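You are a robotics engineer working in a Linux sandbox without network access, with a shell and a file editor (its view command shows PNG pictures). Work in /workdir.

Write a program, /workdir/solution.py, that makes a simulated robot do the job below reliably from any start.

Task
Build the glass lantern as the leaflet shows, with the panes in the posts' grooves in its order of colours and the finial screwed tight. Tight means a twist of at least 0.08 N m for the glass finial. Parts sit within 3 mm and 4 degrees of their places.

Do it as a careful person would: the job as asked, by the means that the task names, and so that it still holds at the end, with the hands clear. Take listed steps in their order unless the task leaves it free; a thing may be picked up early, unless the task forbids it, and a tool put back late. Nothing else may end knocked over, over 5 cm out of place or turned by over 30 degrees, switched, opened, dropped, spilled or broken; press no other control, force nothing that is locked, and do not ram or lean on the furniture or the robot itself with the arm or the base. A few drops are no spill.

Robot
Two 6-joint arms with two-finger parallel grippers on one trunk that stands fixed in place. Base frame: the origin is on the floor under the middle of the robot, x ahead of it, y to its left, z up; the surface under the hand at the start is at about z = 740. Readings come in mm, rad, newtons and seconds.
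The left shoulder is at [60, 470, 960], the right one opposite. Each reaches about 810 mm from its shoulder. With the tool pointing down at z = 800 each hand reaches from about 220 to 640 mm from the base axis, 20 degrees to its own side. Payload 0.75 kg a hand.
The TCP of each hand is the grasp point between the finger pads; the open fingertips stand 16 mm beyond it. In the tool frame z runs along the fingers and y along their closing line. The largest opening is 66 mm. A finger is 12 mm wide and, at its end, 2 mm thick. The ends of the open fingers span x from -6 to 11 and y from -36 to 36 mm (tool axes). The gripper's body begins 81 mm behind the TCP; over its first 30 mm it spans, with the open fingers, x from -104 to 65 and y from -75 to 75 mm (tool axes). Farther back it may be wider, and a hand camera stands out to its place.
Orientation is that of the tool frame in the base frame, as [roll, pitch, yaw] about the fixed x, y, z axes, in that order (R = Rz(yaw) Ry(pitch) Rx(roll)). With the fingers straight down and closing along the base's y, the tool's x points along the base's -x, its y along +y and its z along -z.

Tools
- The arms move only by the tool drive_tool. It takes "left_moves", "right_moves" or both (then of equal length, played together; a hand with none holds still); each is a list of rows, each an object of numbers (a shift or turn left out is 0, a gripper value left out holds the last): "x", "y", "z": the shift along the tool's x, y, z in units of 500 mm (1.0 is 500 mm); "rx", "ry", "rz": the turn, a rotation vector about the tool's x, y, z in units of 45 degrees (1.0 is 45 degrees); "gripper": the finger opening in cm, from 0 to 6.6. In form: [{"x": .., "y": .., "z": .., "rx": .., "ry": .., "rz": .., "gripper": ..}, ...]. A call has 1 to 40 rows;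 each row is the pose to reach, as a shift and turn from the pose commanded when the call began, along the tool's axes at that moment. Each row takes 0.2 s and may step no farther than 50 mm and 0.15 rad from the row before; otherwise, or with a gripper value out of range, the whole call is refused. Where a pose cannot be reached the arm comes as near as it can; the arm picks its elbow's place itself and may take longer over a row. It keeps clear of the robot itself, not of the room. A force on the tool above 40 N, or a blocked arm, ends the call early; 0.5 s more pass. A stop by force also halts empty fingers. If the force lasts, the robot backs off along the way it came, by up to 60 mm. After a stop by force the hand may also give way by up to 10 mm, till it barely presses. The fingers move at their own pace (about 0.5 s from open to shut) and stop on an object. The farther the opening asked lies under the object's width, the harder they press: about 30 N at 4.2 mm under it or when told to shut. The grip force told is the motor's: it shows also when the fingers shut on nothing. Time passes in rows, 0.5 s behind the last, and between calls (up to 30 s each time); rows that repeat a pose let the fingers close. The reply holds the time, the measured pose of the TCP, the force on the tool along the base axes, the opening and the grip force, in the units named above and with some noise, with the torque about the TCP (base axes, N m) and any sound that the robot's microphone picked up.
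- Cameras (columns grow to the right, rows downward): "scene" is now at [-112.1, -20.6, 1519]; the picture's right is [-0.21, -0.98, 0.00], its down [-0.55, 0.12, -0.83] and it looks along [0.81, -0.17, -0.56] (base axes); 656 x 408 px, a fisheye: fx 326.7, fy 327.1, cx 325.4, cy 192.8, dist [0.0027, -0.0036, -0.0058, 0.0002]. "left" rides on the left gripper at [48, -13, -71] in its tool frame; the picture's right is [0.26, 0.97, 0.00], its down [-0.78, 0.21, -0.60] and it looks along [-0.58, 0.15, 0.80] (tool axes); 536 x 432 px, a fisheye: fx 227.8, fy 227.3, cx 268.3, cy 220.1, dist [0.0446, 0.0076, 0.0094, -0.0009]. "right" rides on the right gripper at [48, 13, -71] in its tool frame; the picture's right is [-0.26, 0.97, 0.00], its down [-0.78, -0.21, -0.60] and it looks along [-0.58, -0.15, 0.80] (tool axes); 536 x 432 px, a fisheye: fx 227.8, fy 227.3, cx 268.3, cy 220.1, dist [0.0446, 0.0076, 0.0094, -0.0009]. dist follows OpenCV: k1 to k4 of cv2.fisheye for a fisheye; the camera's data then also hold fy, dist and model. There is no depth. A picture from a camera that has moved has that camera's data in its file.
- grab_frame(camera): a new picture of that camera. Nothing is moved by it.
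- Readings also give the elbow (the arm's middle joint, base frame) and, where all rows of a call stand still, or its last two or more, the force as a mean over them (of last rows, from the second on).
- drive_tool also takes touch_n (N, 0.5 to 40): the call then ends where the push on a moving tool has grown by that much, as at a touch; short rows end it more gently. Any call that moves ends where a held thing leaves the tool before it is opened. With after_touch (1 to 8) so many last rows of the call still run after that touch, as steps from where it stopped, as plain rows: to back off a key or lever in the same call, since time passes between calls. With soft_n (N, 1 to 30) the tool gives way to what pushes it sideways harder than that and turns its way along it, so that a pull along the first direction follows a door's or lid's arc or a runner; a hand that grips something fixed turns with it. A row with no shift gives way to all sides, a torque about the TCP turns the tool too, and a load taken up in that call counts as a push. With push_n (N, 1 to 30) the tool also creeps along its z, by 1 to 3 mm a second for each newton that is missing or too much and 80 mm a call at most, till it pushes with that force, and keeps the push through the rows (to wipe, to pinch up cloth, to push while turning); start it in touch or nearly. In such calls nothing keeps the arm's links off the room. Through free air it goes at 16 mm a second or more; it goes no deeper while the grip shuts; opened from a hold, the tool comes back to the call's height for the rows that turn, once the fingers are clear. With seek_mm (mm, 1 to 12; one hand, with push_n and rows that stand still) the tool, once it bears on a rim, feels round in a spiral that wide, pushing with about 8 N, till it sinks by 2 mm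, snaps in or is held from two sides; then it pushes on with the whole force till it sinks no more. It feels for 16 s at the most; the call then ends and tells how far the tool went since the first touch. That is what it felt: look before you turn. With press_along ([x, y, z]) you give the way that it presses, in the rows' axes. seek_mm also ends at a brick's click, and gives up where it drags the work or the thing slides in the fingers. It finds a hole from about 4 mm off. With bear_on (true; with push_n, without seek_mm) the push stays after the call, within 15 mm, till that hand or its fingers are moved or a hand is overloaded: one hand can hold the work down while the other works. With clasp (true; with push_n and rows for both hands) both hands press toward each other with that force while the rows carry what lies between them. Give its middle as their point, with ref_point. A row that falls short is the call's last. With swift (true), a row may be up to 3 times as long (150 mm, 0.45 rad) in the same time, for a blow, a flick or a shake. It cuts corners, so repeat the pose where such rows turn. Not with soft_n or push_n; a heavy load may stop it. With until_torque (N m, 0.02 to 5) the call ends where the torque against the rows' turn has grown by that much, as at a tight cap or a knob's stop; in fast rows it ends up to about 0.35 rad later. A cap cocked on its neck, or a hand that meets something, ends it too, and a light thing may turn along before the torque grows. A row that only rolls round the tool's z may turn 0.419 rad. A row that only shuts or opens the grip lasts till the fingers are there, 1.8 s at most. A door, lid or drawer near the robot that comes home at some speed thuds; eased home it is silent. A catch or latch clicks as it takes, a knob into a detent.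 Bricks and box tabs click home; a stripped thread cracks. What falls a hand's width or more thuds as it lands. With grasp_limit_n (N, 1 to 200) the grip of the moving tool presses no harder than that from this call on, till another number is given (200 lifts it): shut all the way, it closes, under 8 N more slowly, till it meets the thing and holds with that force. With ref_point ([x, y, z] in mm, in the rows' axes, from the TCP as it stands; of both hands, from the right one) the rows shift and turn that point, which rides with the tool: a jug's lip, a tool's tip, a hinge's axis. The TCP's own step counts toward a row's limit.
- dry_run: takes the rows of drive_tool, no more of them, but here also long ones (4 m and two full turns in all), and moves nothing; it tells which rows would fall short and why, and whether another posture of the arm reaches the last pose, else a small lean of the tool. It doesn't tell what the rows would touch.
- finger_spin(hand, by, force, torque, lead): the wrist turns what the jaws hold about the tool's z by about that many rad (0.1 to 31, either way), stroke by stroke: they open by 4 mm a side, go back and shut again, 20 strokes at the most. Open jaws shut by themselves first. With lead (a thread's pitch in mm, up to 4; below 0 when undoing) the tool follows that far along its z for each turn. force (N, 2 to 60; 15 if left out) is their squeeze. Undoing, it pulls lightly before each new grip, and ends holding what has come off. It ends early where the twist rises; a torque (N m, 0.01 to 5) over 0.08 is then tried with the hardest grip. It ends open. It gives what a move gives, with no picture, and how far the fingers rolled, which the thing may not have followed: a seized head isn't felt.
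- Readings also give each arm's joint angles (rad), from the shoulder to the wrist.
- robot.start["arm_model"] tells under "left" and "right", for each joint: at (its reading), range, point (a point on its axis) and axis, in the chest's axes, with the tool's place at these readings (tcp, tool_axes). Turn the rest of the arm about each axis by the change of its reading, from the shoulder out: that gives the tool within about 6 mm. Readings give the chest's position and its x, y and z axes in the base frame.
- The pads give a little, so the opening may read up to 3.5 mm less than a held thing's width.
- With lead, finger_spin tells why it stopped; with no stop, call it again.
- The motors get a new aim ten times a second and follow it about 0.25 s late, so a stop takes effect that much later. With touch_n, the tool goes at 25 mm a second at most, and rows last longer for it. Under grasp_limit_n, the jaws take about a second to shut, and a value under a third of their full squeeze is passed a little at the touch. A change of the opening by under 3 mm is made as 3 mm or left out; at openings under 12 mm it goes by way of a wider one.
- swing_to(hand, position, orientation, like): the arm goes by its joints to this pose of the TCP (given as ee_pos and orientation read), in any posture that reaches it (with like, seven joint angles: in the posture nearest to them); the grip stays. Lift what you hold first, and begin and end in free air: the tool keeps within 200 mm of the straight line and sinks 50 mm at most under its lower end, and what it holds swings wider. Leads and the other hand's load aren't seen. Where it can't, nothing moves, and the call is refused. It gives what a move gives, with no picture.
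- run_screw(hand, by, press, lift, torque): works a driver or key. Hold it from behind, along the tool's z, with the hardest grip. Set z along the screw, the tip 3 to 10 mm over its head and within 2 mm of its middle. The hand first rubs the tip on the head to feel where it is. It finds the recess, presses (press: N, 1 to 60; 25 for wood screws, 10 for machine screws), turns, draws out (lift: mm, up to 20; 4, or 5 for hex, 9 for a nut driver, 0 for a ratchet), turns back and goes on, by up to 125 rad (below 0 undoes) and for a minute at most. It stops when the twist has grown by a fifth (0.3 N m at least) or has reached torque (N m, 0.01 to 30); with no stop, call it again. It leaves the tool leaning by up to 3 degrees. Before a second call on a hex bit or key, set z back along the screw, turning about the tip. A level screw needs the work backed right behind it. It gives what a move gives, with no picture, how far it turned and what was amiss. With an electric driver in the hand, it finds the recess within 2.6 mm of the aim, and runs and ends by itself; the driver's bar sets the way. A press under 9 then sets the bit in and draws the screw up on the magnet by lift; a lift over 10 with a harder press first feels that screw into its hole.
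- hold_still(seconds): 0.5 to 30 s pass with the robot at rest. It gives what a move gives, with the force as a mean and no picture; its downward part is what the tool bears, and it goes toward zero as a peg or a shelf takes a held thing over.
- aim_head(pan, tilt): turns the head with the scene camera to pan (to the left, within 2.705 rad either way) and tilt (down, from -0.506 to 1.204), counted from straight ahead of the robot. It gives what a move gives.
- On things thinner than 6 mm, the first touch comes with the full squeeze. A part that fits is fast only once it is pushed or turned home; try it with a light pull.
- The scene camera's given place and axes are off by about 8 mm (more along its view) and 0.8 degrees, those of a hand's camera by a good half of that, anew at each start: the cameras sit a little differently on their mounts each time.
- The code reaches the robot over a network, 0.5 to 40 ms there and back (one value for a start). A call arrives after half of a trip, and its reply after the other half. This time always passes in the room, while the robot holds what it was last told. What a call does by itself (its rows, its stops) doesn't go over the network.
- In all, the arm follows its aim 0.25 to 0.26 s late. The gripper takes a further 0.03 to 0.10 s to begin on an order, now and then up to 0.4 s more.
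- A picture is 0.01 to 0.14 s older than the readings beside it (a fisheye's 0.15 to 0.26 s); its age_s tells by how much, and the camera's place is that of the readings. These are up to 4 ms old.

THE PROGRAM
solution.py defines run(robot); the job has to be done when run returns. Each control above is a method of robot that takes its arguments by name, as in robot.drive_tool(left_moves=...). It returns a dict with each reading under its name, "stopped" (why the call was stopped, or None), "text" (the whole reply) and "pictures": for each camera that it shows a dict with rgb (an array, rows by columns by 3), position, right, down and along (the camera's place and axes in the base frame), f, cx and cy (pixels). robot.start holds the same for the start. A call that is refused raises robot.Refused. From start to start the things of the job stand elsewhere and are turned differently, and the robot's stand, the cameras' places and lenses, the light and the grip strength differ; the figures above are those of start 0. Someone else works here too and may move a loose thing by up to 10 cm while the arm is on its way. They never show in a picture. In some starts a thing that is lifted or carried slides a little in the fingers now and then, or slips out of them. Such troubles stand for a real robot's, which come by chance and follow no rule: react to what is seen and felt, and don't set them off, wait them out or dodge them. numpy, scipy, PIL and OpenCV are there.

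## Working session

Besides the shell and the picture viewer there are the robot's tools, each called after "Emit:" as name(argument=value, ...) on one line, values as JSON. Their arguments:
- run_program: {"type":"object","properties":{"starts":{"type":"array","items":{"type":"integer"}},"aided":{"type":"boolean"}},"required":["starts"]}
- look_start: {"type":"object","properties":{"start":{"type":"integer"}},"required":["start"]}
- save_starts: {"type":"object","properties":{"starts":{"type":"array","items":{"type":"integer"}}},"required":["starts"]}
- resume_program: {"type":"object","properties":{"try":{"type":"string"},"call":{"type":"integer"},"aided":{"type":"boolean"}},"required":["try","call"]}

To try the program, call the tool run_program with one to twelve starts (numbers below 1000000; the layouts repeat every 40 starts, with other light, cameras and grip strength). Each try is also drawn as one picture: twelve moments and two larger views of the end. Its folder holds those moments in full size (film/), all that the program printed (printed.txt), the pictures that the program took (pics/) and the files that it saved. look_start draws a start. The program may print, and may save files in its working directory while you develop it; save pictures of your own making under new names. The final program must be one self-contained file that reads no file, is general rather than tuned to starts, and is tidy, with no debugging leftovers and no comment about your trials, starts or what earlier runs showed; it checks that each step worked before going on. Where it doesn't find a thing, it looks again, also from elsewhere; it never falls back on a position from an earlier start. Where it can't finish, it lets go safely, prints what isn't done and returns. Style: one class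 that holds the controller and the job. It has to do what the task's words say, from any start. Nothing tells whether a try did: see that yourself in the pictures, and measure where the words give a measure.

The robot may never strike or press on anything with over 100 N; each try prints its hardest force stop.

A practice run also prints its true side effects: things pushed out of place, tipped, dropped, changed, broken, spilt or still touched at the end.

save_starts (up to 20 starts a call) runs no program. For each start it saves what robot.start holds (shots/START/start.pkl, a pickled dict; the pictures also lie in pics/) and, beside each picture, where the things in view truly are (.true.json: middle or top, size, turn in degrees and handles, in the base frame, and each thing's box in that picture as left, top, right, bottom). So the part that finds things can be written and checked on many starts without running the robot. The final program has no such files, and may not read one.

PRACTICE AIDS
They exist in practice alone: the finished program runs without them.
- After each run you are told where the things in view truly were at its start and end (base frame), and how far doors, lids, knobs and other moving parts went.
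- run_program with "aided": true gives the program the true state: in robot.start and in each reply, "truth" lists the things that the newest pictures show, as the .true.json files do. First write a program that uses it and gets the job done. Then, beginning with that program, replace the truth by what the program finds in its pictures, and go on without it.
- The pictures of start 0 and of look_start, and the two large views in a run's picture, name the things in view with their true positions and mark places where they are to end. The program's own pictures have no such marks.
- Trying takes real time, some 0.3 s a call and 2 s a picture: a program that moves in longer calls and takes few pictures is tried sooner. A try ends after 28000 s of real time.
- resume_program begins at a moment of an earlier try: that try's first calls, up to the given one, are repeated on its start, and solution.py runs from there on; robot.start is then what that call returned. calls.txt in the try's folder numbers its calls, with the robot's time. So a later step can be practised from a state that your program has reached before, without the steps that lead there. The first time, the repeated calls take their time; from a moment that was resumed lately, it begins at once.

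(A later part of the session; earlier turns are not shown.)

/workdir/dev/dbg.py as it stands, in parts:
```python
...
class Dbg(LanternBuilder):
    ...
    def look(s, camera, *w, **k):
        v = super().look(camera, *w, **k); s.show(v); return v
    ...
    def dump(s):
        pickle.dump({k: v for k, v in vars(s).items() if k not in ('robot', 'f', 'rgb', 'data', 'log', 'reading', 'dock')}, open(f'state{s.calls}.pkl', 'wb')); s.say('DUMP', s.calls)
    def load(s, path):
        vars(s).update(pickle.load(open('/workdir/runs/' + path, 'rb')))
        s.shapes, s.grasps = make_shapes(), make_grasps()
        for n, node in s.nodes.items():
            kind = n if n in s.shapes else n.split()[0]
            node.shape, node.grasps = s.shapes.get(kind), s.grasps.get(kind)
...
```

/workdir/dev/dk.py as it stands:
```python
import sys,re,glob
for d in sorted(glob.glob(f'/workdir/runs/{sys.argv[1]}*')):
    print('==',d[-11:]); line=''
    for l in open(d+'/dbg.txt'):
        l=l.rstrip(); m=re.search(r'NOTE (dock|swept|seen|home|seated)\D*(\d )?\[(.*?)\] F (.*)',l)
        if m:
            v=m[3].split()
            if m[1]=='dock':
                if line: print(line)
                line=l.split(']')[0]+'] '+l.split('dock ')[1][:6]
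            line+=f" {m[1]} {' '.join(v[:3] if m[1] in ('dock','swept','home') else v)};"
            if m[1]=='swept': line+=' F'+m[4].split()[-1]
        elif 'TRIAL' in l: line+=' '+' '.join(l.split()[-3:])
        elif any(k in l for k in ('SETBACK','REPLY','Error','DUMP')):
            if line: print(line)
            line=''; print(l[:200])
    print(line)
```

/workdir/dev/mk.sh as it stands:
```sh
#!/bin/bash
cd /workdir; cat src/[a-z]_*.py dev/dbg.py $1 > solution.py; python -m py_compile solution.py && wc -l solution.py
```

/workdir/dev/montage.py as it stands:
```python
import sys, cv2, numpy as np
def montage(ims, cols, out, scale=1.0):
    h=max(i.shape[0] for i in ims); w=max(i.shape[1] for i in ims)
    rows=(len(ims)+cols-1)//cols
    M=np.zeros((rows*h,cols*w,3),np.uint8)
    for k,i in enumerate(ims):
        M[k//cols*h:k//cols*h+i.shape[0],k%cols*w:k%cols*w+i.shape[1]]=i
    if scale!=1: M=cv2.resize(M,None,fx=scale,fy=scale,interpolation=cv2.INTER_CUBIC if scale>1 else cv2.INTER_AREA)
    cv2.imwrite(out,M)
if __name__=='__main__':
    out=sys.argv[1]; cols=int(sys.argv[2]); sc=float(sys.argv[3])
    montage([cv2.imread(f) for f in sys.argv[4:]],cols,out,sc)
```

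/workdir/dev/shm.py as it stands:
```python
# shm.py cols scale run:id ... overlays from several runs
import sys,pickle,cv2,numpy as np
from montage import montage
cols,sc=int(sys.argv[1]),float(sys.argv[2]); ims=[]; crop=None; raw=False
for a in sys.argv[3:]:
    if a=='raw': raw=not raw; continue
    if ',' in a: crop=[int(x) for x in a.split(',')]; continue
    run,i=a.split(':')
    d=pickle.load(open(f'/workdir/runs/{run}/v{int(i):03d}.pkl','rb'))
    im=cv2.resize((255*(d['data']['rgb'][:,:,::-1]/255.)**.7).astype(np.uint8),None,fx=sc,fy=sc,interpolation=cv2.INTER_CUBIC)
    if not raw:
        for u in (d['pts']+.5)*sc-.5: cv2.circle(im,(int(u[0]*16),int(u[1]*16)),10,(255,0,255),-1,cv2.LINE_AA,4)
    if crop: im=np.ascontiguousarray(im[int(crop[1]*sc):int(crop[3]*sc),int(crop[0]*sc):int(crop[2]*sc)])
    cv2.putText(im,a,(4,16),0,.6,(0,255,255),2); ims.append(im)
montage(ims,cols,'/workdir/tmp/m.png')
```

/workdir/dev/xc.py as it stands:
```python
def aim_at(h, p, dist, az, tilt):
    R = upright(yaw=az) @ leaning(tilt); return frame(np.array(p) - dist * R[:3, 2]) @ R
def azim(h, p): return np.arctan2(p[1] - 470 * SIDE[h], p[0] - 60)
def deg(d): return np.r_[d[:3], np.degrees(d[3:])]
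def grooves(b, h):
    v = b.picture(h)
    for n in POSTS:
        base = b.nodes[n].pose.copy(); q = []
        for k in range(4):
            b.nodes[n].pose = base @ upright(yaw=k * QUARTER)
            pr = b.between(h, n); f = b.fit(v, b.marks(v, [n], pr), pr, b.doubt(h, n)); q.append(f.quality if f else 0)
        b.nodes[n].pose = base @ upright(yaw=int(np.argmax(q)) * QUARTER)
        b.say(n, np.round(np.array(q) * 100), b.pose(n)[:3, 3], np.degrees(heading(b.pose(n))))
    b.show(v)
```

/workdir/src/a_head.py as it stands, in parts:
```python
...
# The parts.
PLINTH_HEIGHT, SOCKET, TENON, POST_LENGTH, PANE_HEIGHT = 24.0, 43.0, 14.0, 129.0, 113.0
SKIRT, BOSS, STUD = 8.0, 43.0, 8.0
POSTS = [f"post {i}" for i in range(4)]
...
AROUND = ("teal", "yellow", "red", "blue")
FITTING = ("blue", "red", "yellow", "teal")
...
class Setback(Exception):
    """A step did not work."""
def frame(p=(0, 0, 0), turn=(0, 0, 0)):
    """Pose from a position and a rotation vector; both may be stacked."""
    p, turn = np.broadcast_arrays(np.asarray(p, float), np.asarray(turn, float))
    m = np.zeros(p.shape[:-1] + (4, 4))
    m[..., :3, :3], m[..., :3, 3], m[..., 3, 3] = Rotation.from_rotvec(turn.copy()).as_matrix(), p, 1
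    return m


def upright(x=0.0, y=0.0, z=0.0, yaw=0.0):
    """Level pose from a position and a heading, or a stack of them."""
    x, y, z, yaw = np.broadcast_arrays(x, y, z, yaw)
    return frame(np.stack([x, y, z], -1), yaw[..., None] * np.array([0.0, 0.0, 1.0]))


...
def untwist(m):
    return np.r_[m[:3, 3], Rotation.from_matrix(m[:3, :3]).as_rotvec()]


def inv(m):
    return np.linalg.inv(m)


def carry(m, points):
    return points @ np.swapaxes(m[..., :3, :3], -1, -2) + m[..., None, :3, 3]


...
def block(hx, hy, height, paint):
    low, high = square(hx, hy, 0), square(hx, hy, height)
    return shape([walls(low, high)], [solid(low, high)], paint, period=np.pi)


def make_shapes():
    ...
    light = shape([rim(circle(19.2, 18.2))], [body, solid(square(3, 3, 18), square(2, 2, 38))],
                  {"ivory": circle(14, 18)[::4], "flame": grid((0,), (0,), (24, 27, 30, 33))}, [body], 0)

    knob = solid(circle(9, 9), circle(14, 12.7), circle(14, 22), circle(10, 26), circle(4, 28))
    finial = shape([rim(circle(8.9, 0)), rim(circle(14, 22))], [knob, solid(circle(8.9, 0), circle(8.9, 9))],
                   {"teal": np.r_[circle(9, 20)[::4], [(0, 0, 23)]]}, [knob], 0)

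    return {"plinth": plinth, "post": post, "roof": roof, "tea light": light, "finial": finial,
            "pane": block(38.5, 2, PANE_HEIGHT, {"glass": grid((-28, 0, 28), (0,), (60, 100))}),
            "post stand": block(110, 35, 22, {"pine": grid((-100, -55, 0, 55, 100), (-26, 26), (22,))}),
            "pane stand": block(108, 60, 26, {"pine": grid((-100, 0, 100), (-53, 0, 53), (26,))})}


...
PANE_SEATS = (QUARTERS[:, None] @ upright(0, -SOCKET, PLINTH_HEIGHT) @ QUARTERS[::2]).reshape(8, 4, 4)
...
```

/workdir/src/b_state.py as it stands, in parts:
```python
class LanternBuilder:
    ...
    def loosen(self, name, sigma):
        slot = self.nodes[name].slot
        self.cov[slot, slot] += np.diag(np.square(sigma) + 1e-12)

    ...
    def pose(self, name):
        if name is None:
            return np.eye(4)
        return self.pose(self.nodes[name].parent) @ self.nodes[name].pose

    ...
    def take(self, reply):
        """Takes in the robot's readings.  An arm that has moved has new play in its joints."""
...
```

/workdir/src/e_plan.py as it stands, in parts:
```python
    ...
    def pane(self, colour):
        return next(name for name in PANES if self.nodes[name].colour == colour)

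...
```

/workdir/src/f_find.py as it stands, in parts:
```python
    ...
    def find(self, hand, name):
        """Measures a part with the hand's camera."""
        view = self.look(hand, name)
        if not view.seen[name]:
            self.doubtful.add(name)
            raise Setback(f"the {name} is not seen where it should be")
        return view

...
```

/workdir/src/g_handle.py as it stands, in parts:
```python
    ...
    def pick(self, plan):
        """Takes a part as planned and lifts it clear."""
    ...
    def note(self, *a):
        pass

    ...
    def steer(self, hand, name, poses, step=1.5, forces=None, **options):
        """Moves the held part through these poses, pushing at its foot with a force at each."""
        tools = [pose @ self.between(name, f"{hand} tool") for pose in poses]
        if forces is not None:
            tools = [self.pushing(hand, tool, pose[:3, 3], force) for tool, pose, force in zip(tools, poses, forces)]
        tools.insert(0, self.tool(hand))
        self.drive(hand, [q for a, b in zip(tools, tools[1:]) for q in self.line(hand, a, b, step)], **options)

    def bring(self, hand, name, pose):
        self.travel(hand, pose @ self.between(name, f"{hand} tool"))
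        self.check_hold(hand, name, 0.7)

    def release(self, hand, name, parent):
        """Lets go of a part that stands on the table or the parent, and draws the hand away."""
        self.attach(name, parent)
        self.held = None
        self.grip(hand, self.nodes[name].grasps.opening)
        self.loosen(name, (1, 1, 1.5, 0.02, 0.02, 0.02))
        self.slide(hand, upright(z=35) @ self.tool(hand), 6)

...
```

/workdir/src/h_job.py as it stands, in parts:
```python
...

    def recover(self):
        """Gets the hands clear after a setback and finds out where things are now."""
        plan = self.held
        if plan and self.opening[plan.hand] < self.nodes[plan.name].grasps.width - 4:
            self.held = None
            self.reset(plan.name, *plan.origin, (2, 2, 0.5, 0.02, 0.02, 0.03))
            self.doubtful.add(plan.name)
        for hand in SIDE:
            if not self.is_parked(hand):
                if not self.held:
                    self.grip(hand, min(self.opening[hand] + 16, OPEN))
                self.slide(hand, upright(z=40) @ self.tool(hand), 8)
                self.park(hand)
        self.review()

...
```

Emit:
run_program(starts=[45,53,61])

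```text
start 45: the program ran to its end; ended at 353 s after 192 calls; force stops 0; side effects: none; picture: runs/019_start45/film.png
truly, at the start (base frame, mm): lantern plinth middle [487.0, 67.0, 755.0], turned -172.0 degrees; grooved corner post middle [589.0, 358.0, 812.0], turned -104.0 degrees; grooved corner post middle [576.0, 304.0, 812.0], turned -104.0 degrees; grooved corner post middle [562.0, 251.0, 812.0], turned -14.0 degrees; grooved corner post middle [549.0, 198.0, 812.0], turned 166.0 degrees; teal lantern pane middle [543.0, -88.0, 802.0], turned -97.0 degrees; yellow lantern pane middle [464.0, -79.0, 802.0], turned -97.0 degrees; red lantern pane middle [527.0, -199.0, 802.0], turned -97.0 degrees; blue lantern pane middle [451.0, -190.0, 802.0], turned -97.0 degrees; battery tea light middle [331.0, -280.0, 759.0], turned -107.0 degrees; lantern roof middle [311.0, 189.0, 765.0], turned 49.0 degrees; pane stand middle [495.0, -139.0, 753.0], turned -97.0 degrees; post stand middle [569.0, 278.0, 751.0], turned -104.0 degrees; lantern leaflet middle [752.0, 150.0, 873.0], turned -87.0 degrees
truly, at the end (base frame, mm): lantern plinth middle [309.0, -18.0, 755.0], turned 177.0 degrees; grooved corner post middle [588.0, 358.0, 812.0], turned -104.0 degrees; grooved corner post middle [409.0, -29.0, 749.0], turned 1.0 degrees; grooved corner post middle [264.0, -59.0, 814.0], turned -3.0 degrees; grooved corner post middle [349.0, -64.0, 814.0], turned 85.0 degrees; teal lantern pane middle [543.0, -88.0, 802.0], turned -97.0 degrees; yellow lantern pane middle [464.0, -79.0, 802.0], turned -97.0 degrees; red lantern pane middle [527.0, -199.0, 802.0], turned -97.0 degrees; blue lantern pane middle [451.0, -190.0, 802.0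], turned -97.0 degrees; battery tea light middle [309.0, -18.0, 783.0], turned -114.0 degrees; lantern roof middle [311.0, 189.0, 765.0], turned 49.0 degrees; glass finial middle [620.0, -100.0, 754.0], turned -41.0 degrees
~~~~~~^^^^^^^^^^^^
  File "solution.py", line 1258, in attempt
    raise Setback("gave up")
<run_path>.Setback: gave up

start 53: the program ran to its end; ended at 453 s after 242 calls; force stops 0; side effects: none; picture: runs/019_start53/film.png
truly, at the start (base frame, mm): lantern plinth middle [372.0, 15.0, 755.0], turned 58.0 degrees; grooved corner post middle [526.0, 270.0, 812.0], turned -70.0 degrees; grooved corner post middle [545.0, 218.0, 812.0], turned -70.0 degrees; grooved corner post middle [565.0, 167.0, 812.0], turned 20.0 degrees; grooved corner post middle [584.0, 115.0, 812.0], turned -160.0 degrees; teal lantern pane middle [582.0, -164.0, 802.0], turned -95.0 degrees; yellow lantern pane middle [503.0, -157.0, 802.0], turned -95.0 degrees; red lantern pane middle [569.0, -275.0, 802.0], turned -95.0 degrees; blue lantern pane middle [493.0, -268.0, 802.0], turned -95.0 degrees; battery tea light middle [401.0, -248.0, 759.0], turned -136.0 degrees; lantern roof middle [379.0, 294.0, 765.0], turned 44.0 degrees; glass finial middle [326.0, -267.0, 754.0], turned 73.0 degrees; pane stand middle [536.0, -216.0, 753.0], turned -95.0 degrees; lantern leaflet middle [776.0, -110.0, 873.0], turned -99.0 degrees; post stand middle [555.0, 192.0, 751.0], turned -70.0 degrees
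truly, at the end (base frame, mm): lantern plinth middle [300.0, -2.0, 755.0], turned 87.0 degrees; grooved corner post middle [340.0, -47.0, 814.0], turned 87.0 degrees; grooved corner post middle [345.0, 39.0, 814.0], turned 178.0 degrees; grooved corner post middle [255.0, -42.0, 814.0], turned -4.0 degrees; grooved corner post middle [259.0, 43.0, 814.0], turned -93.0 degrees; teal lantern pane middle [582.0, -164.0, 802.0], turned -95.0 degrees; yellow lantern pane middle [503.0, -157.0, 802.0], turned -95.0 degrees; red lantern pane middle [569.0, -275.0, 802.0], turned -95.0 degrees; blue lantern pane middle [493.0, -268.0, 802.0], turned -95.0 degrees; battery tea light middle [300.0, -2.0, 783.0], turned -134.0 degrees; lantern roof middle [379.0, 294.0, 765.0], turned 44.0 degrees; glass finial middle [326.0, -267.0, 754.0], turned 73.0 degrees; post stand middle [554.0, 193.0, 751.0], turned -69.0 degrees; pane stand middle [536.0, -216.0, 753.0], turned -95.0 degrees

start 61: the program ran to its end; ended at 476 s after 267 calls; force stops 0; side effects: none; picture: runs/019_start61/film.png
truly, at the start (base frame, mm): lantern plinth middle [464.0, 67.0, 755.0], turned -3.0 degrees; grooved corner post middle [589.0, 344.0, 812.0], turned -91.0 degrees; grooved corner post middle [588.0, 289.0, 812.0], turned -91.0 degrees; grooved corner post middle [588.0, 234.0, 812.0], turned -1.0 degrees; grooved corner post middle [587.0, 179.0, 812.0], turned 179.0 degrees; teal lantern pane middle [594.0, -146.0, 802.0], turned -106.0 degrees; yellow lantern pane middle [517.0, -124.0, 802.0], turned -106.0 degrees; red lantern pane middle [559.0, -253.0, 802.0], turned -106.0 degrees; blue lantern pane middle [486.0, -231.0, 802.0], turned -106.0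 degrees; battery tea light middle [285.0, -48.0, 759.0], turned 108.0 degrees; lantern roof middle [395.0, 286.0, 765.0], turned -1.0 degrees; glass finial middle [367.0, -202.0, 754.0], turned -168.0 degrees; pane stand middle [538.0, -188.0, 753.0], turned -106.0 degrees; post stand middle [588.0, 261.0, 751.0], turned -91.0 degrees
truly, at the end (base frame, mm): lantern plinth middle [296.0, -8.0, 755.0], turned -3.0 degrees; grooved corner post middle [341.0, 33.0, 814.0], turned 176.0 degrees; grooved corner post middle [255.0, 37.0, 814.0], turned -93.0 degrees; grooved corner post middle [251.0, -49.0, 814.0], turned -4.0 degrees; grooved corner post middle [337.0, -53.0, 814.0], turned 87.0 degrees; teal lantern pane middle [594.0, -146.0, 802.0], turned -106.0 degrees; yellow lantern pane middle [517.0, -124.0, 802.0], turned -106.0 degrees; red lantern pane middle [559.0, -253.0, 802.0], turned -106.0 degrees; blue lantern pane middle [486.0, -231.0, 802.0], turned -106.0 degrees; battery tea light middle [296.0, -8.0, 783.0], turned 99.0 degrees; lantern roof middle [395.0, 286.0, 765.0], turned -1.0 degrees; glass finial middle [367.0, -202.0, 754.0], turned -168.0 degrees; pane stand middle [538.0, -188.0, 753.0], turned -106.0 degrees; post stand middle [587.0, 262.0, 751.0], turned -90.0 degrees; lantern leaflet middle [782.0, 53.0, 873.0], turned -101.0 degrees
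```

```bash
cd /workdir; python dev/dk.py 019 | grep -v "tea li"
```

```text
== 019_start45
[13 27s] DUMP 13
[29 52s] DUMP 29
[51 89s] DUMP 51
[67 115s] post 1 dock 0.6 -0.1 1.2; swept 1.3 1.2 9.1; F] seen -0.4 -2.5 9.5 -11.8 9.9 0.5; home -0. -0.8 -0.2; 0.8 -1.6 True
[77 138s] post 1 dock -0.2 0.3 0.8; swept -2.3 1.3 9.7; F0.9] seen 0.4 -1. 9.8 -9.9 -10.4 0.4; home -0.6 -1.1 -0.6; 2.4 -1.6 True
[86 157s] post 1 dock 0.2 -1. 1.5; swept 0.4 0.6 9.4; F2.8] seen -0.2 -2.9 9.6 -11.1 9.8 0.3; home -1.1 -0.2 -0.2; seated -0.1 -0.1 -1.2 -0.3 -0.2 0.4;
[93 178s] DUMP 93
[110 199s] post 0 dock -0.8 1.5 -1.4; swept -0.5 -0.5 10.; F2.8] seen -1. 0.6 10.5 10.1 10. -0.1; home -3.2 1.2 1.; 5.5 3.1 True
[120 222s] post 0 dock -1.7 -0.2 2.5; swept 0.4 -0.1 9.; F1.4] seen 1.9 -0.5 8.5 -10.3 9.4 0.4; home 1. -0.9 -3.1; 7.1 3.1 True
[129 242s] post 0 dock -3.8 -0.7 2.; swept 0.5 -0.9 8.; F2.1] seen 0.2 1.4 8.7 11.1 10.4 0.3; home -0.1 1.4 -2.2; seated 0.8 0.5 -0.1 -0. 0.1 -0.5;
[136 263s] DUMP 136
[151 282s] post 2 dock -1.6 -1. -0.4; swept -1. 0. 11.3; F1.1] seen -1. -0.6 11.9 -9.9 9.8 0.4; home -0.1 -1.9 0.; 0.8 1.5 True
[161 305s] post 2 dock -0.9 -1. -2.2;
[162 305s] REPLY drive_tool {} stopped in row 13 (left hand): the held thing left the tool; the commanded pose is now the measured one | left joints allow a turn about the tool's z of: [2.269, -3.665]
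[162 308s] NOTE SETBACK stopped in row 13 (left hand): the held thing left the tool; the commanded pose is now the measured one F [-2.   3.4  0.2]
[170 321s] NOTE SETBACK the post 2 is not seen where it should be F [-2.7  0.   0. ]
[178 333s] NOTE SETBACK the post 2 is not seen where it should be F [-2.7  0.8 -0.9]
[186 345s] NOTE SETBACK the post 2 is not seen where it should be F [-2.1  0.9 -0.8]

== 019_start53
[13 28s] DUMP 13
[29 51s] DUMP 29
[72 117s] DUMP 72
[88 149s] post 0 dock -0.2 -1.8 2.2; swept 1.9 1. 9.; F1.8] seen -1.3 -0.9 10.1 -10.7 11.7 0.9; home 2.4 -0. -0.3; 0.8 -3.1 True
[97 169s] post 0 dock -0.5 -2.7 -1.3; swept -2.8 0.5 12.6; F1.2] seen -1.2 -0.4 13.5 -10.2 -10.2 -0.5; 2.4 3.1 False
[106 187s] post 0 dock -1.6 1.7 1.; swept 0.5 0.7 9.6; F2.3] seen -0.1 -0.6 9.4 -9.6 9.4 0.6; home 0.6 -1. -0.1; seated -0.2 -0.3 -1.1 -0.1 0. -0.1;
[112 206s] DUMP 112
[132 228s] post 3 dock -0.2 -0.3 -0.7; swept 0.8 2.8 10.8; F1.5] seen -0.7 -0.4 10.7 -11.1 10.1 0.; home -1.2 -0.4 0.1; 0.8 1.6 True
[141 248s] post 3 dock 0.4 -0.5 -1.; swept -0.3 2.7 10.3; F3.9] seen 0.6 -0.7 10.7 -11.1 -10.3 -0.; home 0.2 -0.4 0.7; 2.4 1.6 True
[150 269s] post 3 dock 2.3 0.2 1.9; swept 0.5 1.9 9.8; F1.2] seen -0.8 -0.4 10. -11.4 10.3 -0.; home -1.4 -0.4 -0.5; seated 0.1 -0.8 -0.3 0.2 -0.1 -0.9;
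[156 288s] DUMP 156
[176 310s] post 2 dock -0.8 -0.6 0.2; swept 3.2 2.1 9.9; F] seen -0.9 -0.5 10.9 -9.5 11.2 0.6; home -0.5 0.2 1.; 0.8 -0.0 True
[186 333s] post 2 dock 2.3 -1.6 0.9; swept -1.5 -0.6 10.6; F4.2] seen -0.1 -1.1 10.6 -9.6 -10.2 0.1; home -0.1 1. 1.3; 2.4 -0.0 True
[195 353s] post 2 dock -0.1 -1.5 1.4; swept 1.5 0.9 10.9; F3.5] seen -0.5 -0.4 11.1 -9.9 10.8 0.2; home -1.3 0.2 1.3; seated -1.8 -0.2 0.4 -0.1 -0.2 -0.7;
[202 374s] DUMP 202
[217 394s] post 1 dock 0.9 -0.3 -0.1; swept 2.8 -0.6 9.4; F1.9] seen -0.1 0.2 11.1 10.5 10.8 0.7; home -0.8 0.3 0.7; 5.5 0.0 True
[226 413s] post 1 dock -3.1 -0.4 -0.4; swept 0.5 1. 8.8; F2.7] seen -0.3 -0.6 9.1 -10.6 9.9 -0.1; home -0.2 -0.3 -0.7; 7.1 0.0 True
[236 435s] post 1 dock 0.4 1.4 0.7; swept 1.6 -0.3 8.7; F3.5] seen -0.1 0.7 9.2 9.7 10.5 0.2; home 1. 0.3 -0.7; seated -0.9 -0.3 1.3 0. -0.3 1.6;
[242 453s] DUMP 242

== 019_start61
[13 28s] DUMP 13
[35 61s] NOTE SETBACK the plinth is not seen where it should be F [0.4 0.2 0.4]
[62 99s] DUMP 62
[86 133s] DUMP 86
[101 153s] post 2 dock 0.2 -0.9 3.4; swept 2.9 1.3 10.3; F2.8] seen -0.7 -0.5 11.3 -10. 11. 0.7; home 0.3 -0.7 1.1; 0.8 -0.0 True
[111 176s] post 2 dock 0.2 -3.4 3.1; swept 0.2 -0.5 11.2; F] seen -0.8 -0.8 12.5 -9.9 -9.4 0.3; 2.4 0.1 False
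[119 190s] post 2 dock 0.7 -0.8 0.1; swept 5.4 2.4 9.3; F2.6] seen 4.4 0.9 9.6 -10. 9.8 0.1;
[128 206s] post 2 dock 2.1 -0.8 0.6; swept -0.4 0.2 11.2; F3.4] seen 1. 0.3 10.8 -9.5 -10.1 0.2; home 0.2 1.7 -0.6; seated -1.3 -0.2 0.2 0.1 -0.2 -1.6;
[134 224s] DUMP 134
[149 243s] post 3 dock 1.7 -1.3 -1.3; swept -8.1 5.4 14.8; F5.4] seen -3.5 4.8 15.3 -10. -11.1 -1.2; 2.4 3.1 False
[158 261s] post 3 dock -0.4 0.7 -4.3; swept -1.9 -3.2 15.1; F1.6] seen -2.5 -2.6 14.8 9.4 -9. 0.1; 3.9 -3.1 False
[166 274s] post 3 dock 0.4 -0.8 2.5; swept -7.1 4.8 14.6; F] seen -5.5 4.6 14.9 -10.2 -9.3 -1.1;
[175 292s] post 3 dock -1.5 0.9 0.9; swept -1.1 -2. 9.6; F4.5] seen -1.5 0.6 9.6 11.1 10.1 0.4; home -1.3 0.6 -0.; seated -0.6 0.3 0.2 -0.2 0.4 -0.2;
[182 313s] DUMP 182
[197 332s] post 1 dock 0.6 0.8 0.1; swept 0.2 3.1 9.7; F1.4] seen -0.8 -0.7 10.4 -11.5 10.1 0.2; home -0.8 0. 0.6; 0.8 1.6 True
[206 352s] post 1 dock -0.6 -1.2 -0.1; swept 0.5 1.7 10.6; F4.8] seen 0.9 -0.6 10.4 -10.3 -9.8 0.6; home 0.9 -0.2 0.8; 2.4 1.5 True
[216 373s] post 1 dock 0.5 -0.4 -0.2; swept 0.1 2.7 9.6; F1.1] seen -0.9 -0.6 10.5 -11.7 10.4 0.5; home -1.4 0.6 0.2; seated 0. 0.2 -0.7 0.4 -0.1 -0.8;
[222 391s] DUMP 222
[241 411s] post 0 dock -1. -1. 0.9; swept 1.3 3.7 10.; F7.1] seen -0.9 -0.7 10.2 -12.2 10.6 -0.2; home -0.4 -0.1 0.2; 0.8 1.5 True
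[251 434s] post 0 dock -0.9 -0.6 -1.8; swept -1.3 1. 10.8; F1.7] seen 0.6 -0.9 11.9 -9.9 -10.7 0.3; home -0. -0.5 1.6; 2.4 1.5 True
[260 454s] post 0 dock -2.7 -1.1 1.4; swept 0.8 1.9 10.3; F2.9] seen -1. -0.7 10.7 -10.9 10.4 0.; home -0.8 1. 0.8; seated -0.2 0.1 -0.4 0.3 0.2 -0.7;
[267 476s] DUMP 267
```

```bash
cd /workdir; grep -E "^\[(14[0-9]|15[0-9]|16[0-3]) " runs/019_start45/dbg.txt | cut -c1-220; sed -n 158,166p runs/019_start45/calls.txt | cut -c1-200; grep -h "NOTE width" runs/019*/dbg.txt | cut -c1-40 | tr '\n' ';'
```

```text
[140 270s] look 58 left post stand 393 q0.83 c0.90 s1, post 2 204 q0.71 c0.93 s2
[142 272s] look 59 left post stand 359 q0.83 c0.87 s2, post 2 286 q0.71 c0.90 s0
[142 272s] NOTE pick post 2 [-0.1 -1.2 -0.6  0.2 -0.3  0.4] F [ 0.9 -0.3  1.1]
[143 273s] NOTE width 17.4 24.7 F [-1.2  0.   1.3]
[145 276s] look 60 left post stand 391 q0.89 c0.88 s8, post 2 248 q0.76 c0.82 s2
[147 279s] look 61 left plinth 231 q0.84 c0.64 s3, pane stand 129 q0.63 c0.82 s0, post 2 251 q0.73 c0.91 s1
[149 281s] NOTE jump post 2 [-1.   0.6 -0.8 -0.2  0.4  0.2] 0.94 1.07 F [-1.   3.1  0.3]
[149 281s] look 62 left plinth 231 q0.76 c0.74 s1, pane stand 125 q0.68 c0.79 s2, post 2 243 q0.80 c0.93 s0
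[151 282s] look 63 left plinth 242 q0.67 c0.74 s5, pane stand 123 q0.61 c0.80 s4, post 2 254 q0.77 c0.93 s0
[151 282s] NOTE dock post 2 [-1.6 -1.  -0.4 -0.2  0.1  0.1] F [-1.3  2.5  0. ]
[153 293s] NOTE swept [-1.   0.  11.3 -9.5  9.8  0.3] F [2.5 0.5 1.1]
[154 293s] look 64 left plinth 252 q0.76 c0.75 s1, pane stand 119 q0.67 c0.78 s2, post 2 249 q0.81 c0.93 s1
[154 293s] NOTE seen [-1.  -0.6 11.9 -9.9  9.8  0.4] F [2.5 0.5 1.1]
[155 300s] NOTE home [-0.1 -1.9  0.  -0.1  0.1  0.1] F [-0.6  0.7  5.7]
[155 300s] TRIAL post 2 0.8 1.5 True
[157 302s] look 65 left plinth 214 q0.86 c0.65 s6, pane stand 108 q0.67 c0.85 s1, post 2 254 q0.80 c0.90 s2
[159 304s] look 66 left plinth 228 q0.73 c0.64 s2, pane stand 95 q0.64 c0.85 s0, post 2 246 q0.72 c0.92 s1
[161 305s] look 67 left plinth 228 q0.75 c0.63 s1, pane stand 94 q0.66 c0.86 s1, post 2 254 q0.77 c0.92 s0
[161 305s] NOTE dock post 2 [-0.9 -1.  -2.2 -0.2 -0.3  0.4] F [ 0.8 -1.5  0.2]
[162 305s] REPLY drive_tool {} stopped in row 13 (left hand): the held thing left the tool; the commanded pose is now the measured one | left joints allow a turn about the tool's z of: [2.269, -3.665] stopped in row 13 (
[162 308s] NOTE SETBACK stopped in row 13 (left hand): the held thing left the tool; the commanded pose is now the measured one F [-2.   3.4  0.2]
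158 303.5 s drive_tool
159 303.5 s grab_frame
160 304.8 s drive_tool
161 304.8 s grab_frame
162 308.1 s drive_tool
163 309.4 s drive_tool
164 311.3 s drive_tool
165 316.9 s drive_tool
166 316.9 s grab_frame
[20 39s] NOTE width 44.0 24.9 F [-0.6  2;[37 67s] NOTE width 36.3 25.3 F [ 1.6 -0;[59 104s] NOTE width 17.4 24.9 F [-0.1  ;[102 189s] NOTE width 17.4 25.3 F [ 0.  ;[143 273s] NOTE width 17.4 24.7 F [-1.2 ;[20 40s] NOTE width 44.0 25.6 F [ 1.1 -0;[41 69s] NOTE width 36.4 25.8 F [ 0.  -0;[80 135s] NOTE width 17.4 25.8 F [-0.9  ;[124 218s] NOTE width 17.4 26.1 F [-2.1 ;[168 300s] NOTE width 17.4 25.6 F [ 2.6 ;[209 384s] NOTE width 17.4 25.9 F [-1.4 ;[20 41s] NOTE width 36.5 26.7 F [-0.4  1;[53 88s] NOTE width 44.0 26.7 F [0.4 0.4;[71 108s] NOTE width 36.2 26.8 F [ 0.7 -;[93 142s] NOTE width 17.3 27.1 F [-0.4  ;[141 233s] NOTE width 17.3 26.7 F [-0.9 ;[189 323s] NOTE width 17.3 26.9 F [-0.9 ;[233 402s] NOTE width 17.3 26.8 F [ 3.3 ;
```

```bash
cd /workdir/dev; python shm.py 3 1.1 raw 019_start45:61 019_start45:64 019_start45:65 019_start45:67 019_start45:68 019_start45:69; ls ../runs/019_start45/film ../runs/019_start45/pics | head -30
```

```text
../runs/019_start45/film:
00_0s.png
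01_24s.png
02_46s.png
03_70s.png
04_89s.png
05_113s.png
06_145s.png
07_184s.png
08_220s.png
09_282s.png
10_317s.png
11_353s.png

../runs/019_start45/pics:
000_left.json
000_left.png
000_right.json
000_right.png
000_scene.json
000_scene.png
005_scene.json
005_scene.png
006_left.json
006_left.png
007_right.json
007_right.png
010_right.json
010_right.png
014_left.json
```

View /workdir/tmp/m.png

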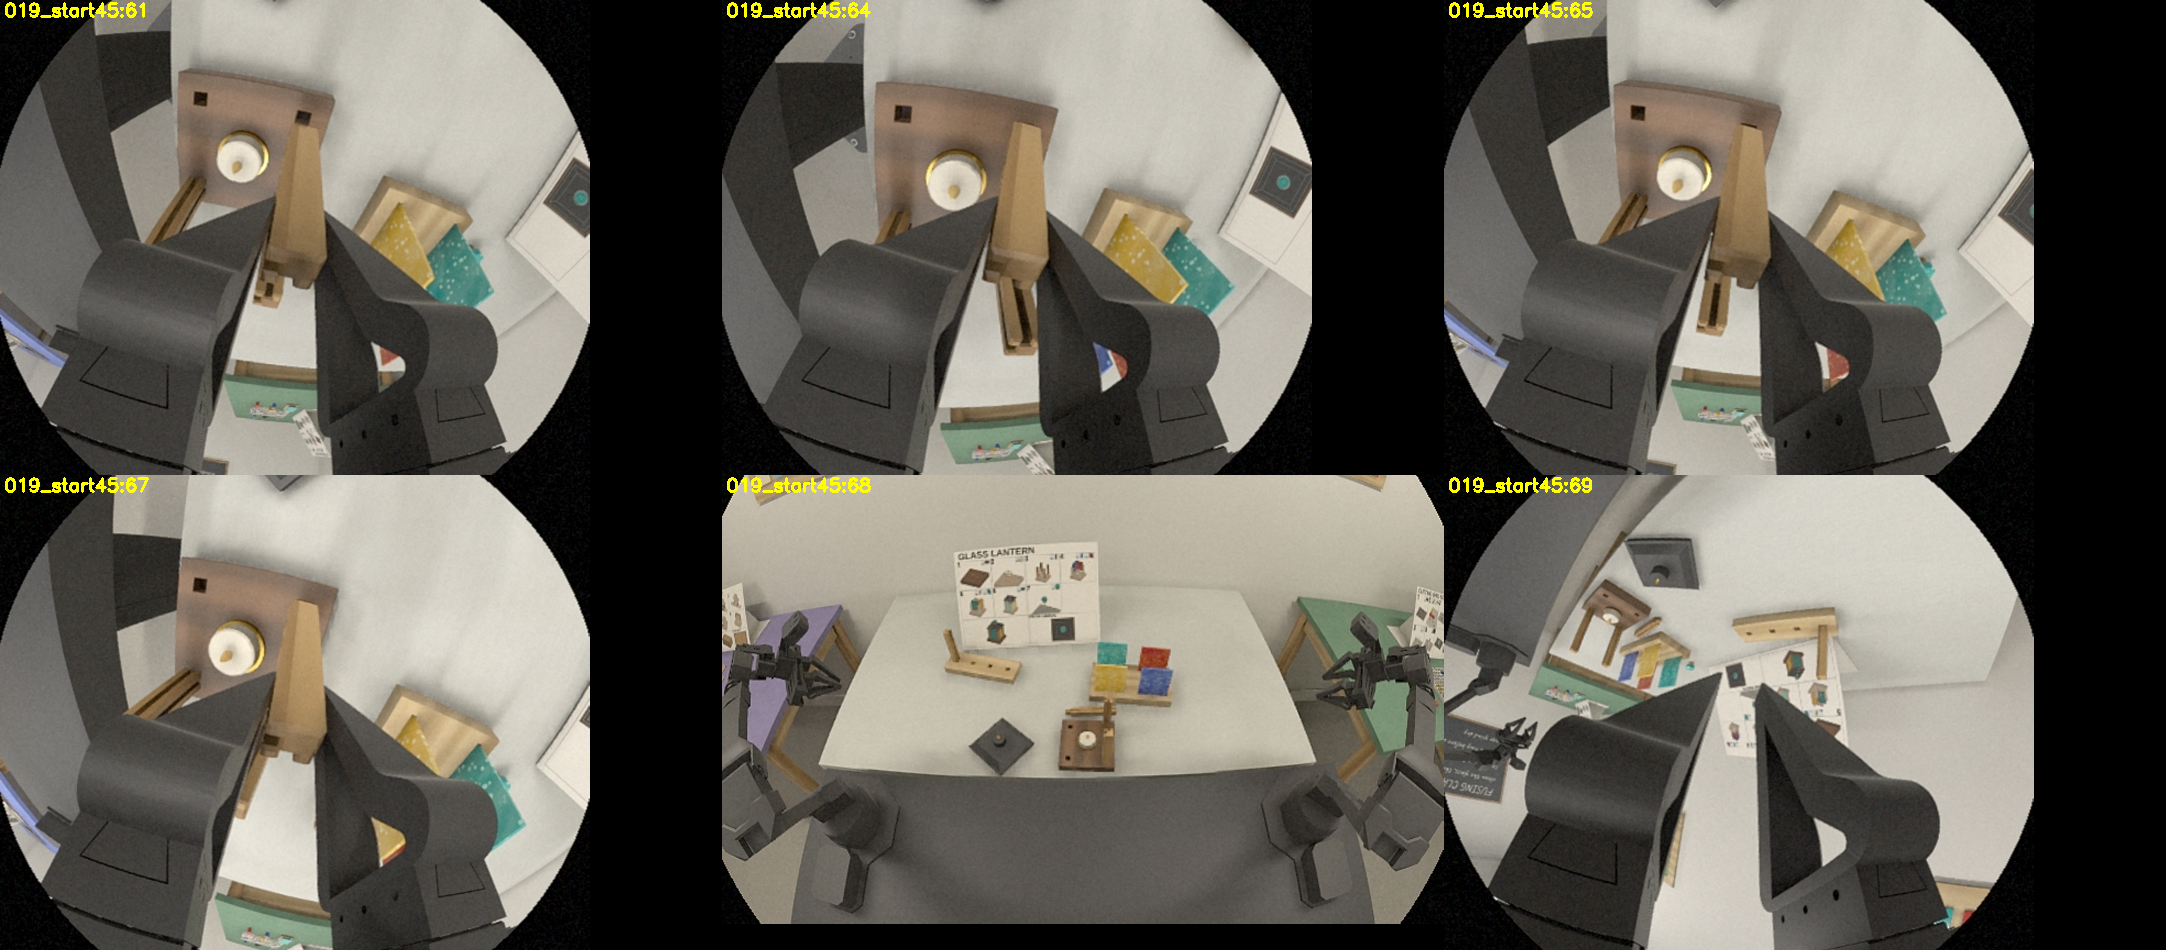

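```bash
cd /workdir; cat > solution.py <<'E'
def run(robot):
    for i in range(6):
        s = 1 if i % 2 == 0 else -1
        r = robot.drive_tool(left_moves=[{"z": -s * k * 0.0006} for k in range(1, 16)])
        print(r["clock"], r["stopped"], r["left_grip_width"], r["left_grip_force"])
        if r["stopped"]: break
E
```

```text
(no output)
```

Emit:
resume_program(try="019_start45", call=161)

```text
start 45: the program ran to its end; ended at 317 s after 4 calls; force stops 0; side effects: none; picture: runs/020_start45/film.png
truly, at the start (base frame, mm): lantern plinth middle [487.0, 67.0, 755.0], turned -172.0 degrees; grooved corner post middle [589.0, 358.0, 812.0], turned -104.0 degrees; grooved corner post middle [576.0, 304.0, 812.0], turned -104.0 degrees; grooved corner post middle [562.0, 251.0, 812.0], turned -14.0 degrees; grooved corner post middle [549.0, 198.0, 812.0], turned 166.0 degrees; teal lantern pane middle [543.0, -88.0, 802.0], turned -97.0 degrees; yellow lantern pane middle [464.0, -79.0, 802.0], turned -97.0 degrees; red lantern pane middle [527.0, -199.0, 802.0], turned -97.0 degrees; blue lantern pane middle [451.0, -190.0, 802.0], turned -97.0 degrees; battery tea light middle [331.0, -280.0, 759.0], turned -107.0 degrees; lantern roof middle [311.0, 189.0, 765.0], turned 49.0 degrees; pane stand middle [495.0, -139.0, 753.0], turned -97.0 degrees; post stand middle [569.0, 278.0, 751.0], turned -104.0 degrees; lantern leaflet middle [752.0, 150.0, 873.0], turned -87.0 degrees
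truly, at the end (base frame, mm): lantern plinth middle [309.0, -18.0, 755.0], turned 177.0 degrees; grooved corner post middle [588.0, 358.0, 812.0], turned -104.0 degrees; grooved corner post middle [404.0, -41.0, 751.0], turned 152.0 degrees; grooved corner post middle [264.0, -59.0, 814.0], turned -3.0 degrees; grooved corner post middle [349.0, -64.0, 814.0], turned 85.0 degrees; teal lantern pane middle [543.0, -88.0, 802.0], turned -97.0 degrees; yellow lantern pane middle [464.0, -79.0, 802.0], turned -97.0 degrees; red lantern pane middle [527.0, -199.0, 802.0], turned -97.0 degrees; blue lantern pane middle [451.0, -190.0, 802.0], turned -97.0 degrees; battery tea light middle [309.0, -18.0, 783.0], turned -114.0 degrees; lantern roof middle [311.0, 189.0, 765.0], turned 49.0 degrees; glass finial middle [620.0, -100.0, 754.0], turned -41.0 degrees; pane stand middle [495.0, -139.0, 753.0], turned -97.0 degrees; post stand middle [568.0, 278.0, 751.0], turned -104.0 degrees; lantern leaflet middle [752.0, 150.0, 873.0], turned -87.0 degrees
308.3 None 17.4 24.3
311.9 None 17.4 25.3
315.4 None 17.4 24.8
316.9 stopped in row 6 (left hand): the held thing left the tool; the commanded pose is now the measured one 0.0 18.4
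```

```bash
cd /workdir
cat >> src/g_handle.py <<'E'

    def thread(self, hand, name, seat, side):
        """Feeds the held pane into the grooves of two posts and down.  Tells whether it went in.

        The posts rock in their sockets.  One lower corner goes down between them and finds the first
        groove by a sideways wiggle; that post is pushed out till the other corner can follow."""
        top, half = POST_LENGTH - TENON, PANE_WIDTH / 2

        def at(out, aside, dip, lean=0.0):
            corner = frame((side * out, aside, top - dip), (0, side * lean, 0))
            return self.pose("plinth") @ seat @ corner @ upright(-side * half)

        def error():
            return untwist(inv(self.pose("plinth") @ seat) @ self.pose(name))

        def check(tag):
            for post in POSTS:
                self.loosen(post, (0.3, 0.3, 0, 0.02, 0.02, 0.02))
            self.loosen(name, (0.5, 0.3, 0.5, 0.003, 0.01, 0.003))
            view = self.look(hand, name, *POSTS)
            tops = [carry(inv(self.pose("plinth") @ seat) @ self.pose(p), np.array([[0, 0, POST_LENGTH]]))[0] for p in POSTS]
            self.note(tag, error(), *[(t[:2], view.seen[p]) for t, p in zip(tops, POSTS) if abs(t[1]) < 30])

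        self.steer(hand, name, [at(28, 0, -8, 0.2)], 8)
        check("above")
        self.steer(hand, name, [at(28, 0, 8, 0.2)], 4)
        check("between")
        self.steer(hand, name, [at(35, 0, 8, 0.2), at(36, 3, 8, 0.2), at(37, -3, 8, 0.2), at(37, 3, 8, 0.2), at(38, 0, 8, 0.2)], 1.5)
        check("first")
        self.steer(hand, name, [at(44, 0, 8, 0.17), at(45, 0, 9)], 1.5, touch_n=10)
        check("level")
        self.steer(hand, name, [at(38, 0, 10), at(38, 3, 10), at(38, -3, 11), at(38, 3, 12), at(half, 0, 14)], 1.5)
        check("second")
        for dip in (45, 80, 108):
            self.steer(hand, name, [at(half, 0, dip)], 4, touch_n=10)
            check("down")
        self.steer(hand, name, [at(half, 0, top)], 1.5, [(0, 0, -2.0)], free=False)
        check("home")
        return error()[2] < 3
E
python - <<'E'
p='/workdir/src/a_head.py'; s=open(p).read()
s=s.replace("POST_LENGTH, PANE_HEIGHT = 24.0, 43.0, 14.0, 129.0, 113.0\nSKIRT, BOSS, STUD = 8.0, 43.0, 8.0","POST_LENGTH = 24.0, 43.0, 14.0, 129.0\nPANE_WIDTH, PANE_HEIGHT, SKIRT, BOSS, STUD = 77.0, 113.0, 8.0, 43.0, 8.0").replace("block(38.5, 2,","block(PANE_WIDTH / 2, 2,")
open(p,'w').write(s)
p='/workdir/src/h_job.py'; s=open(p).read()
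s=s.replace('''    def recover(''','''    def pane_seats(self, colour):
        """The two ways in which a pane can stand on its side.  The first pane's side is chosen to suit all."""
        def seats(colour, turn):
            return PANE_SEATS.reshape(4, 2, 4, 4)[(AROUND.index(colour) + turn) % 4]

        def loss(turn):
            plans = [self.plan(self.pane(c), self.pose("plinth") @ seats(c, turn), 125) for c in AROUND]
            return sum((0.55 - plan.score) ** 2 if plan else 9 for plan in plans)

        if colour == FITTING[0]:
            self.turn = min(range(4), key=loss)
        return seats(colour, self.turn)

    def fit_pane(self):
        colour = next(c for c in FITTING if self.nodes[self.pane(c)].parent != "plinth")
        plan = self.plan(self.pane(colour), self.pose("plinth") @ self.pane_seats(colour), 125)
        hand, name, seat = plan.hand, plan.name, inv(self.pose("plinth")) @ plan.seat
        self.pick(plan)
        above = seat @ upright(z=POST_LENGTH - TENON + 25)
        self.bring(hand, name, self.pose("plinth") @ above)
        sides = np.array([1, -1])
        ease = self.ease(hand, self.pose("plinth") @ seat @ frame((0, 0, 125), np.outer(sides, (0, 0.2, 0))) @ plan.grasp)
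        self.note("pane", colour, hand, plan.grasp[:3, 2] * 100, plan.grasp[:3, 3], ease * 100)
        for side in np.tile(sides[np.argsort(-ease)], 2):
            self.note("side", side)
            if self.thread(hand, name, seat, side):
                break
            self.steer(hand, name, [self.pose("plinth") @ above], 6)
        else:
            raise Setback(f"the {colour} pane does not go in")
        self.release(hand, name, "plinth")
        self.find(hand, name)
        self.note("seated", name, untwist(inv(seat) @ self.nodes[name].pose))

    def recover(''')
open(p,'w').write(s)
E
cat > dev/x9.py <<'E'
def job(b):
    b.load(RESUME); b.take(b.robot.start)
    for i in range(4): b.fit_pane(); b.dump()
E
cat > dev/res.sh <<'E'
#!/bin/bash
# res.sh RUN CALL xN.py
cd /workdir; dev/mk.sh "dev/xc.py dev/$3"; echo "RESUME='$1/state$2.pkl'" >> solution.py
E
chmod +x dev/res.sh; dev/res.sh 019_start53 242 x9.py
```

```text
1406 solution.py
```

Emit:
resume_program(try="019_start53", call=242)

```text
start 53: the program ran to its end; ended at 561 s after 65 calls; force stops 0; side effects: none; picture: runs/021_start53/film.png
truly, at the start (base frame, mm): lantern plinth middle [372.0, 15.0, 755.0], turned 58.0 degrees; grooved corner post middle [526.0, 270.0, 812.0], turned -70.0 degrees; grooved corner post middle [545.0, 218.0, 812.0], turned -70.0 degrees; grooved corner post middle [565.0, 167.0, 812.0], turned 20.0 degrees; grooved corner post middle [584.0, 115.0, 812.0], turned -160.0 degrees; teal lantern pane middle [582.0, -164.0, 802.0], turned -95.0 degrees; yellow lantern pane middle [503.0, -157.0, 802.0], turned -95.0 degrees; red lantern pane middle [569.0, -275.0, 802.0], turned -95.0 degrees; blue lantern pane middle [493.0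, -268.0, 802.0], turned -95.0 degrees; battery tea light middle [401.0, -248.0, 759.0], turned -136.0 degrees; lantern roof middle [379.0, 294.0, 765.0], turned 44.0 degrees; glass finial middle [326.0, -267.0, 754.0], turned 73.0 degrees; pane stand middle [536.0, -216.0, 753.0], turned -95.0 degrees; lantern leaflet middle [776.0, -110.0, 873.0], turned -99.0 degrees; post stand middle [555.0, 192.0, 751.0], turned -70.0 degrees
truly, at the end (base frame, mm): lantern plinth middle [299.0, -3.0, 755.0], turned 87.0 degrees; grooved corner post middle [340.0, -48.0, 814.0], turned 87.0 degrees; grooved corner post middle [344.0, 38.0, 814.0], turned 178.0 degrees; grooved corner post middle [254.0, -44.0, 814.0], turned -3.0 degrees; grooved corner post middle [258.0, 42.0, 814.0], turned -93.0 degrees; teal lantern pane middle [582.0, -164.0, 802.0], turned -95.0 degrees; yellow lantern pane middle [503.0, -157.0, 802.0], turned -95.0 degrees; red lantern pane middle [300.0, 39.0, 820.0], turned 177.0 degrees; blue lantern pane middle [256.0, -2.0, 820.0], turned -93.0 degrees; battery tea light middle [299.0, -3.0, 783.0], turned -134.0 degrees; lantern roof middle [379.0, 294.0, 765.0], turned 44.0 degrees; glass finial middle [326.0, -267.0, 754.0], turned 73.0 degrees; post stand middle [554.0, 193.0, 751.0], turned -69.0 degrees; pane stand middle [536.0, -216.0, 753.0], turned -95.0 degrees
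ise Setback(f"the {name} is not seen where it should be")
<run_path>.Setback: the pane 2 is not seen where it should be
```

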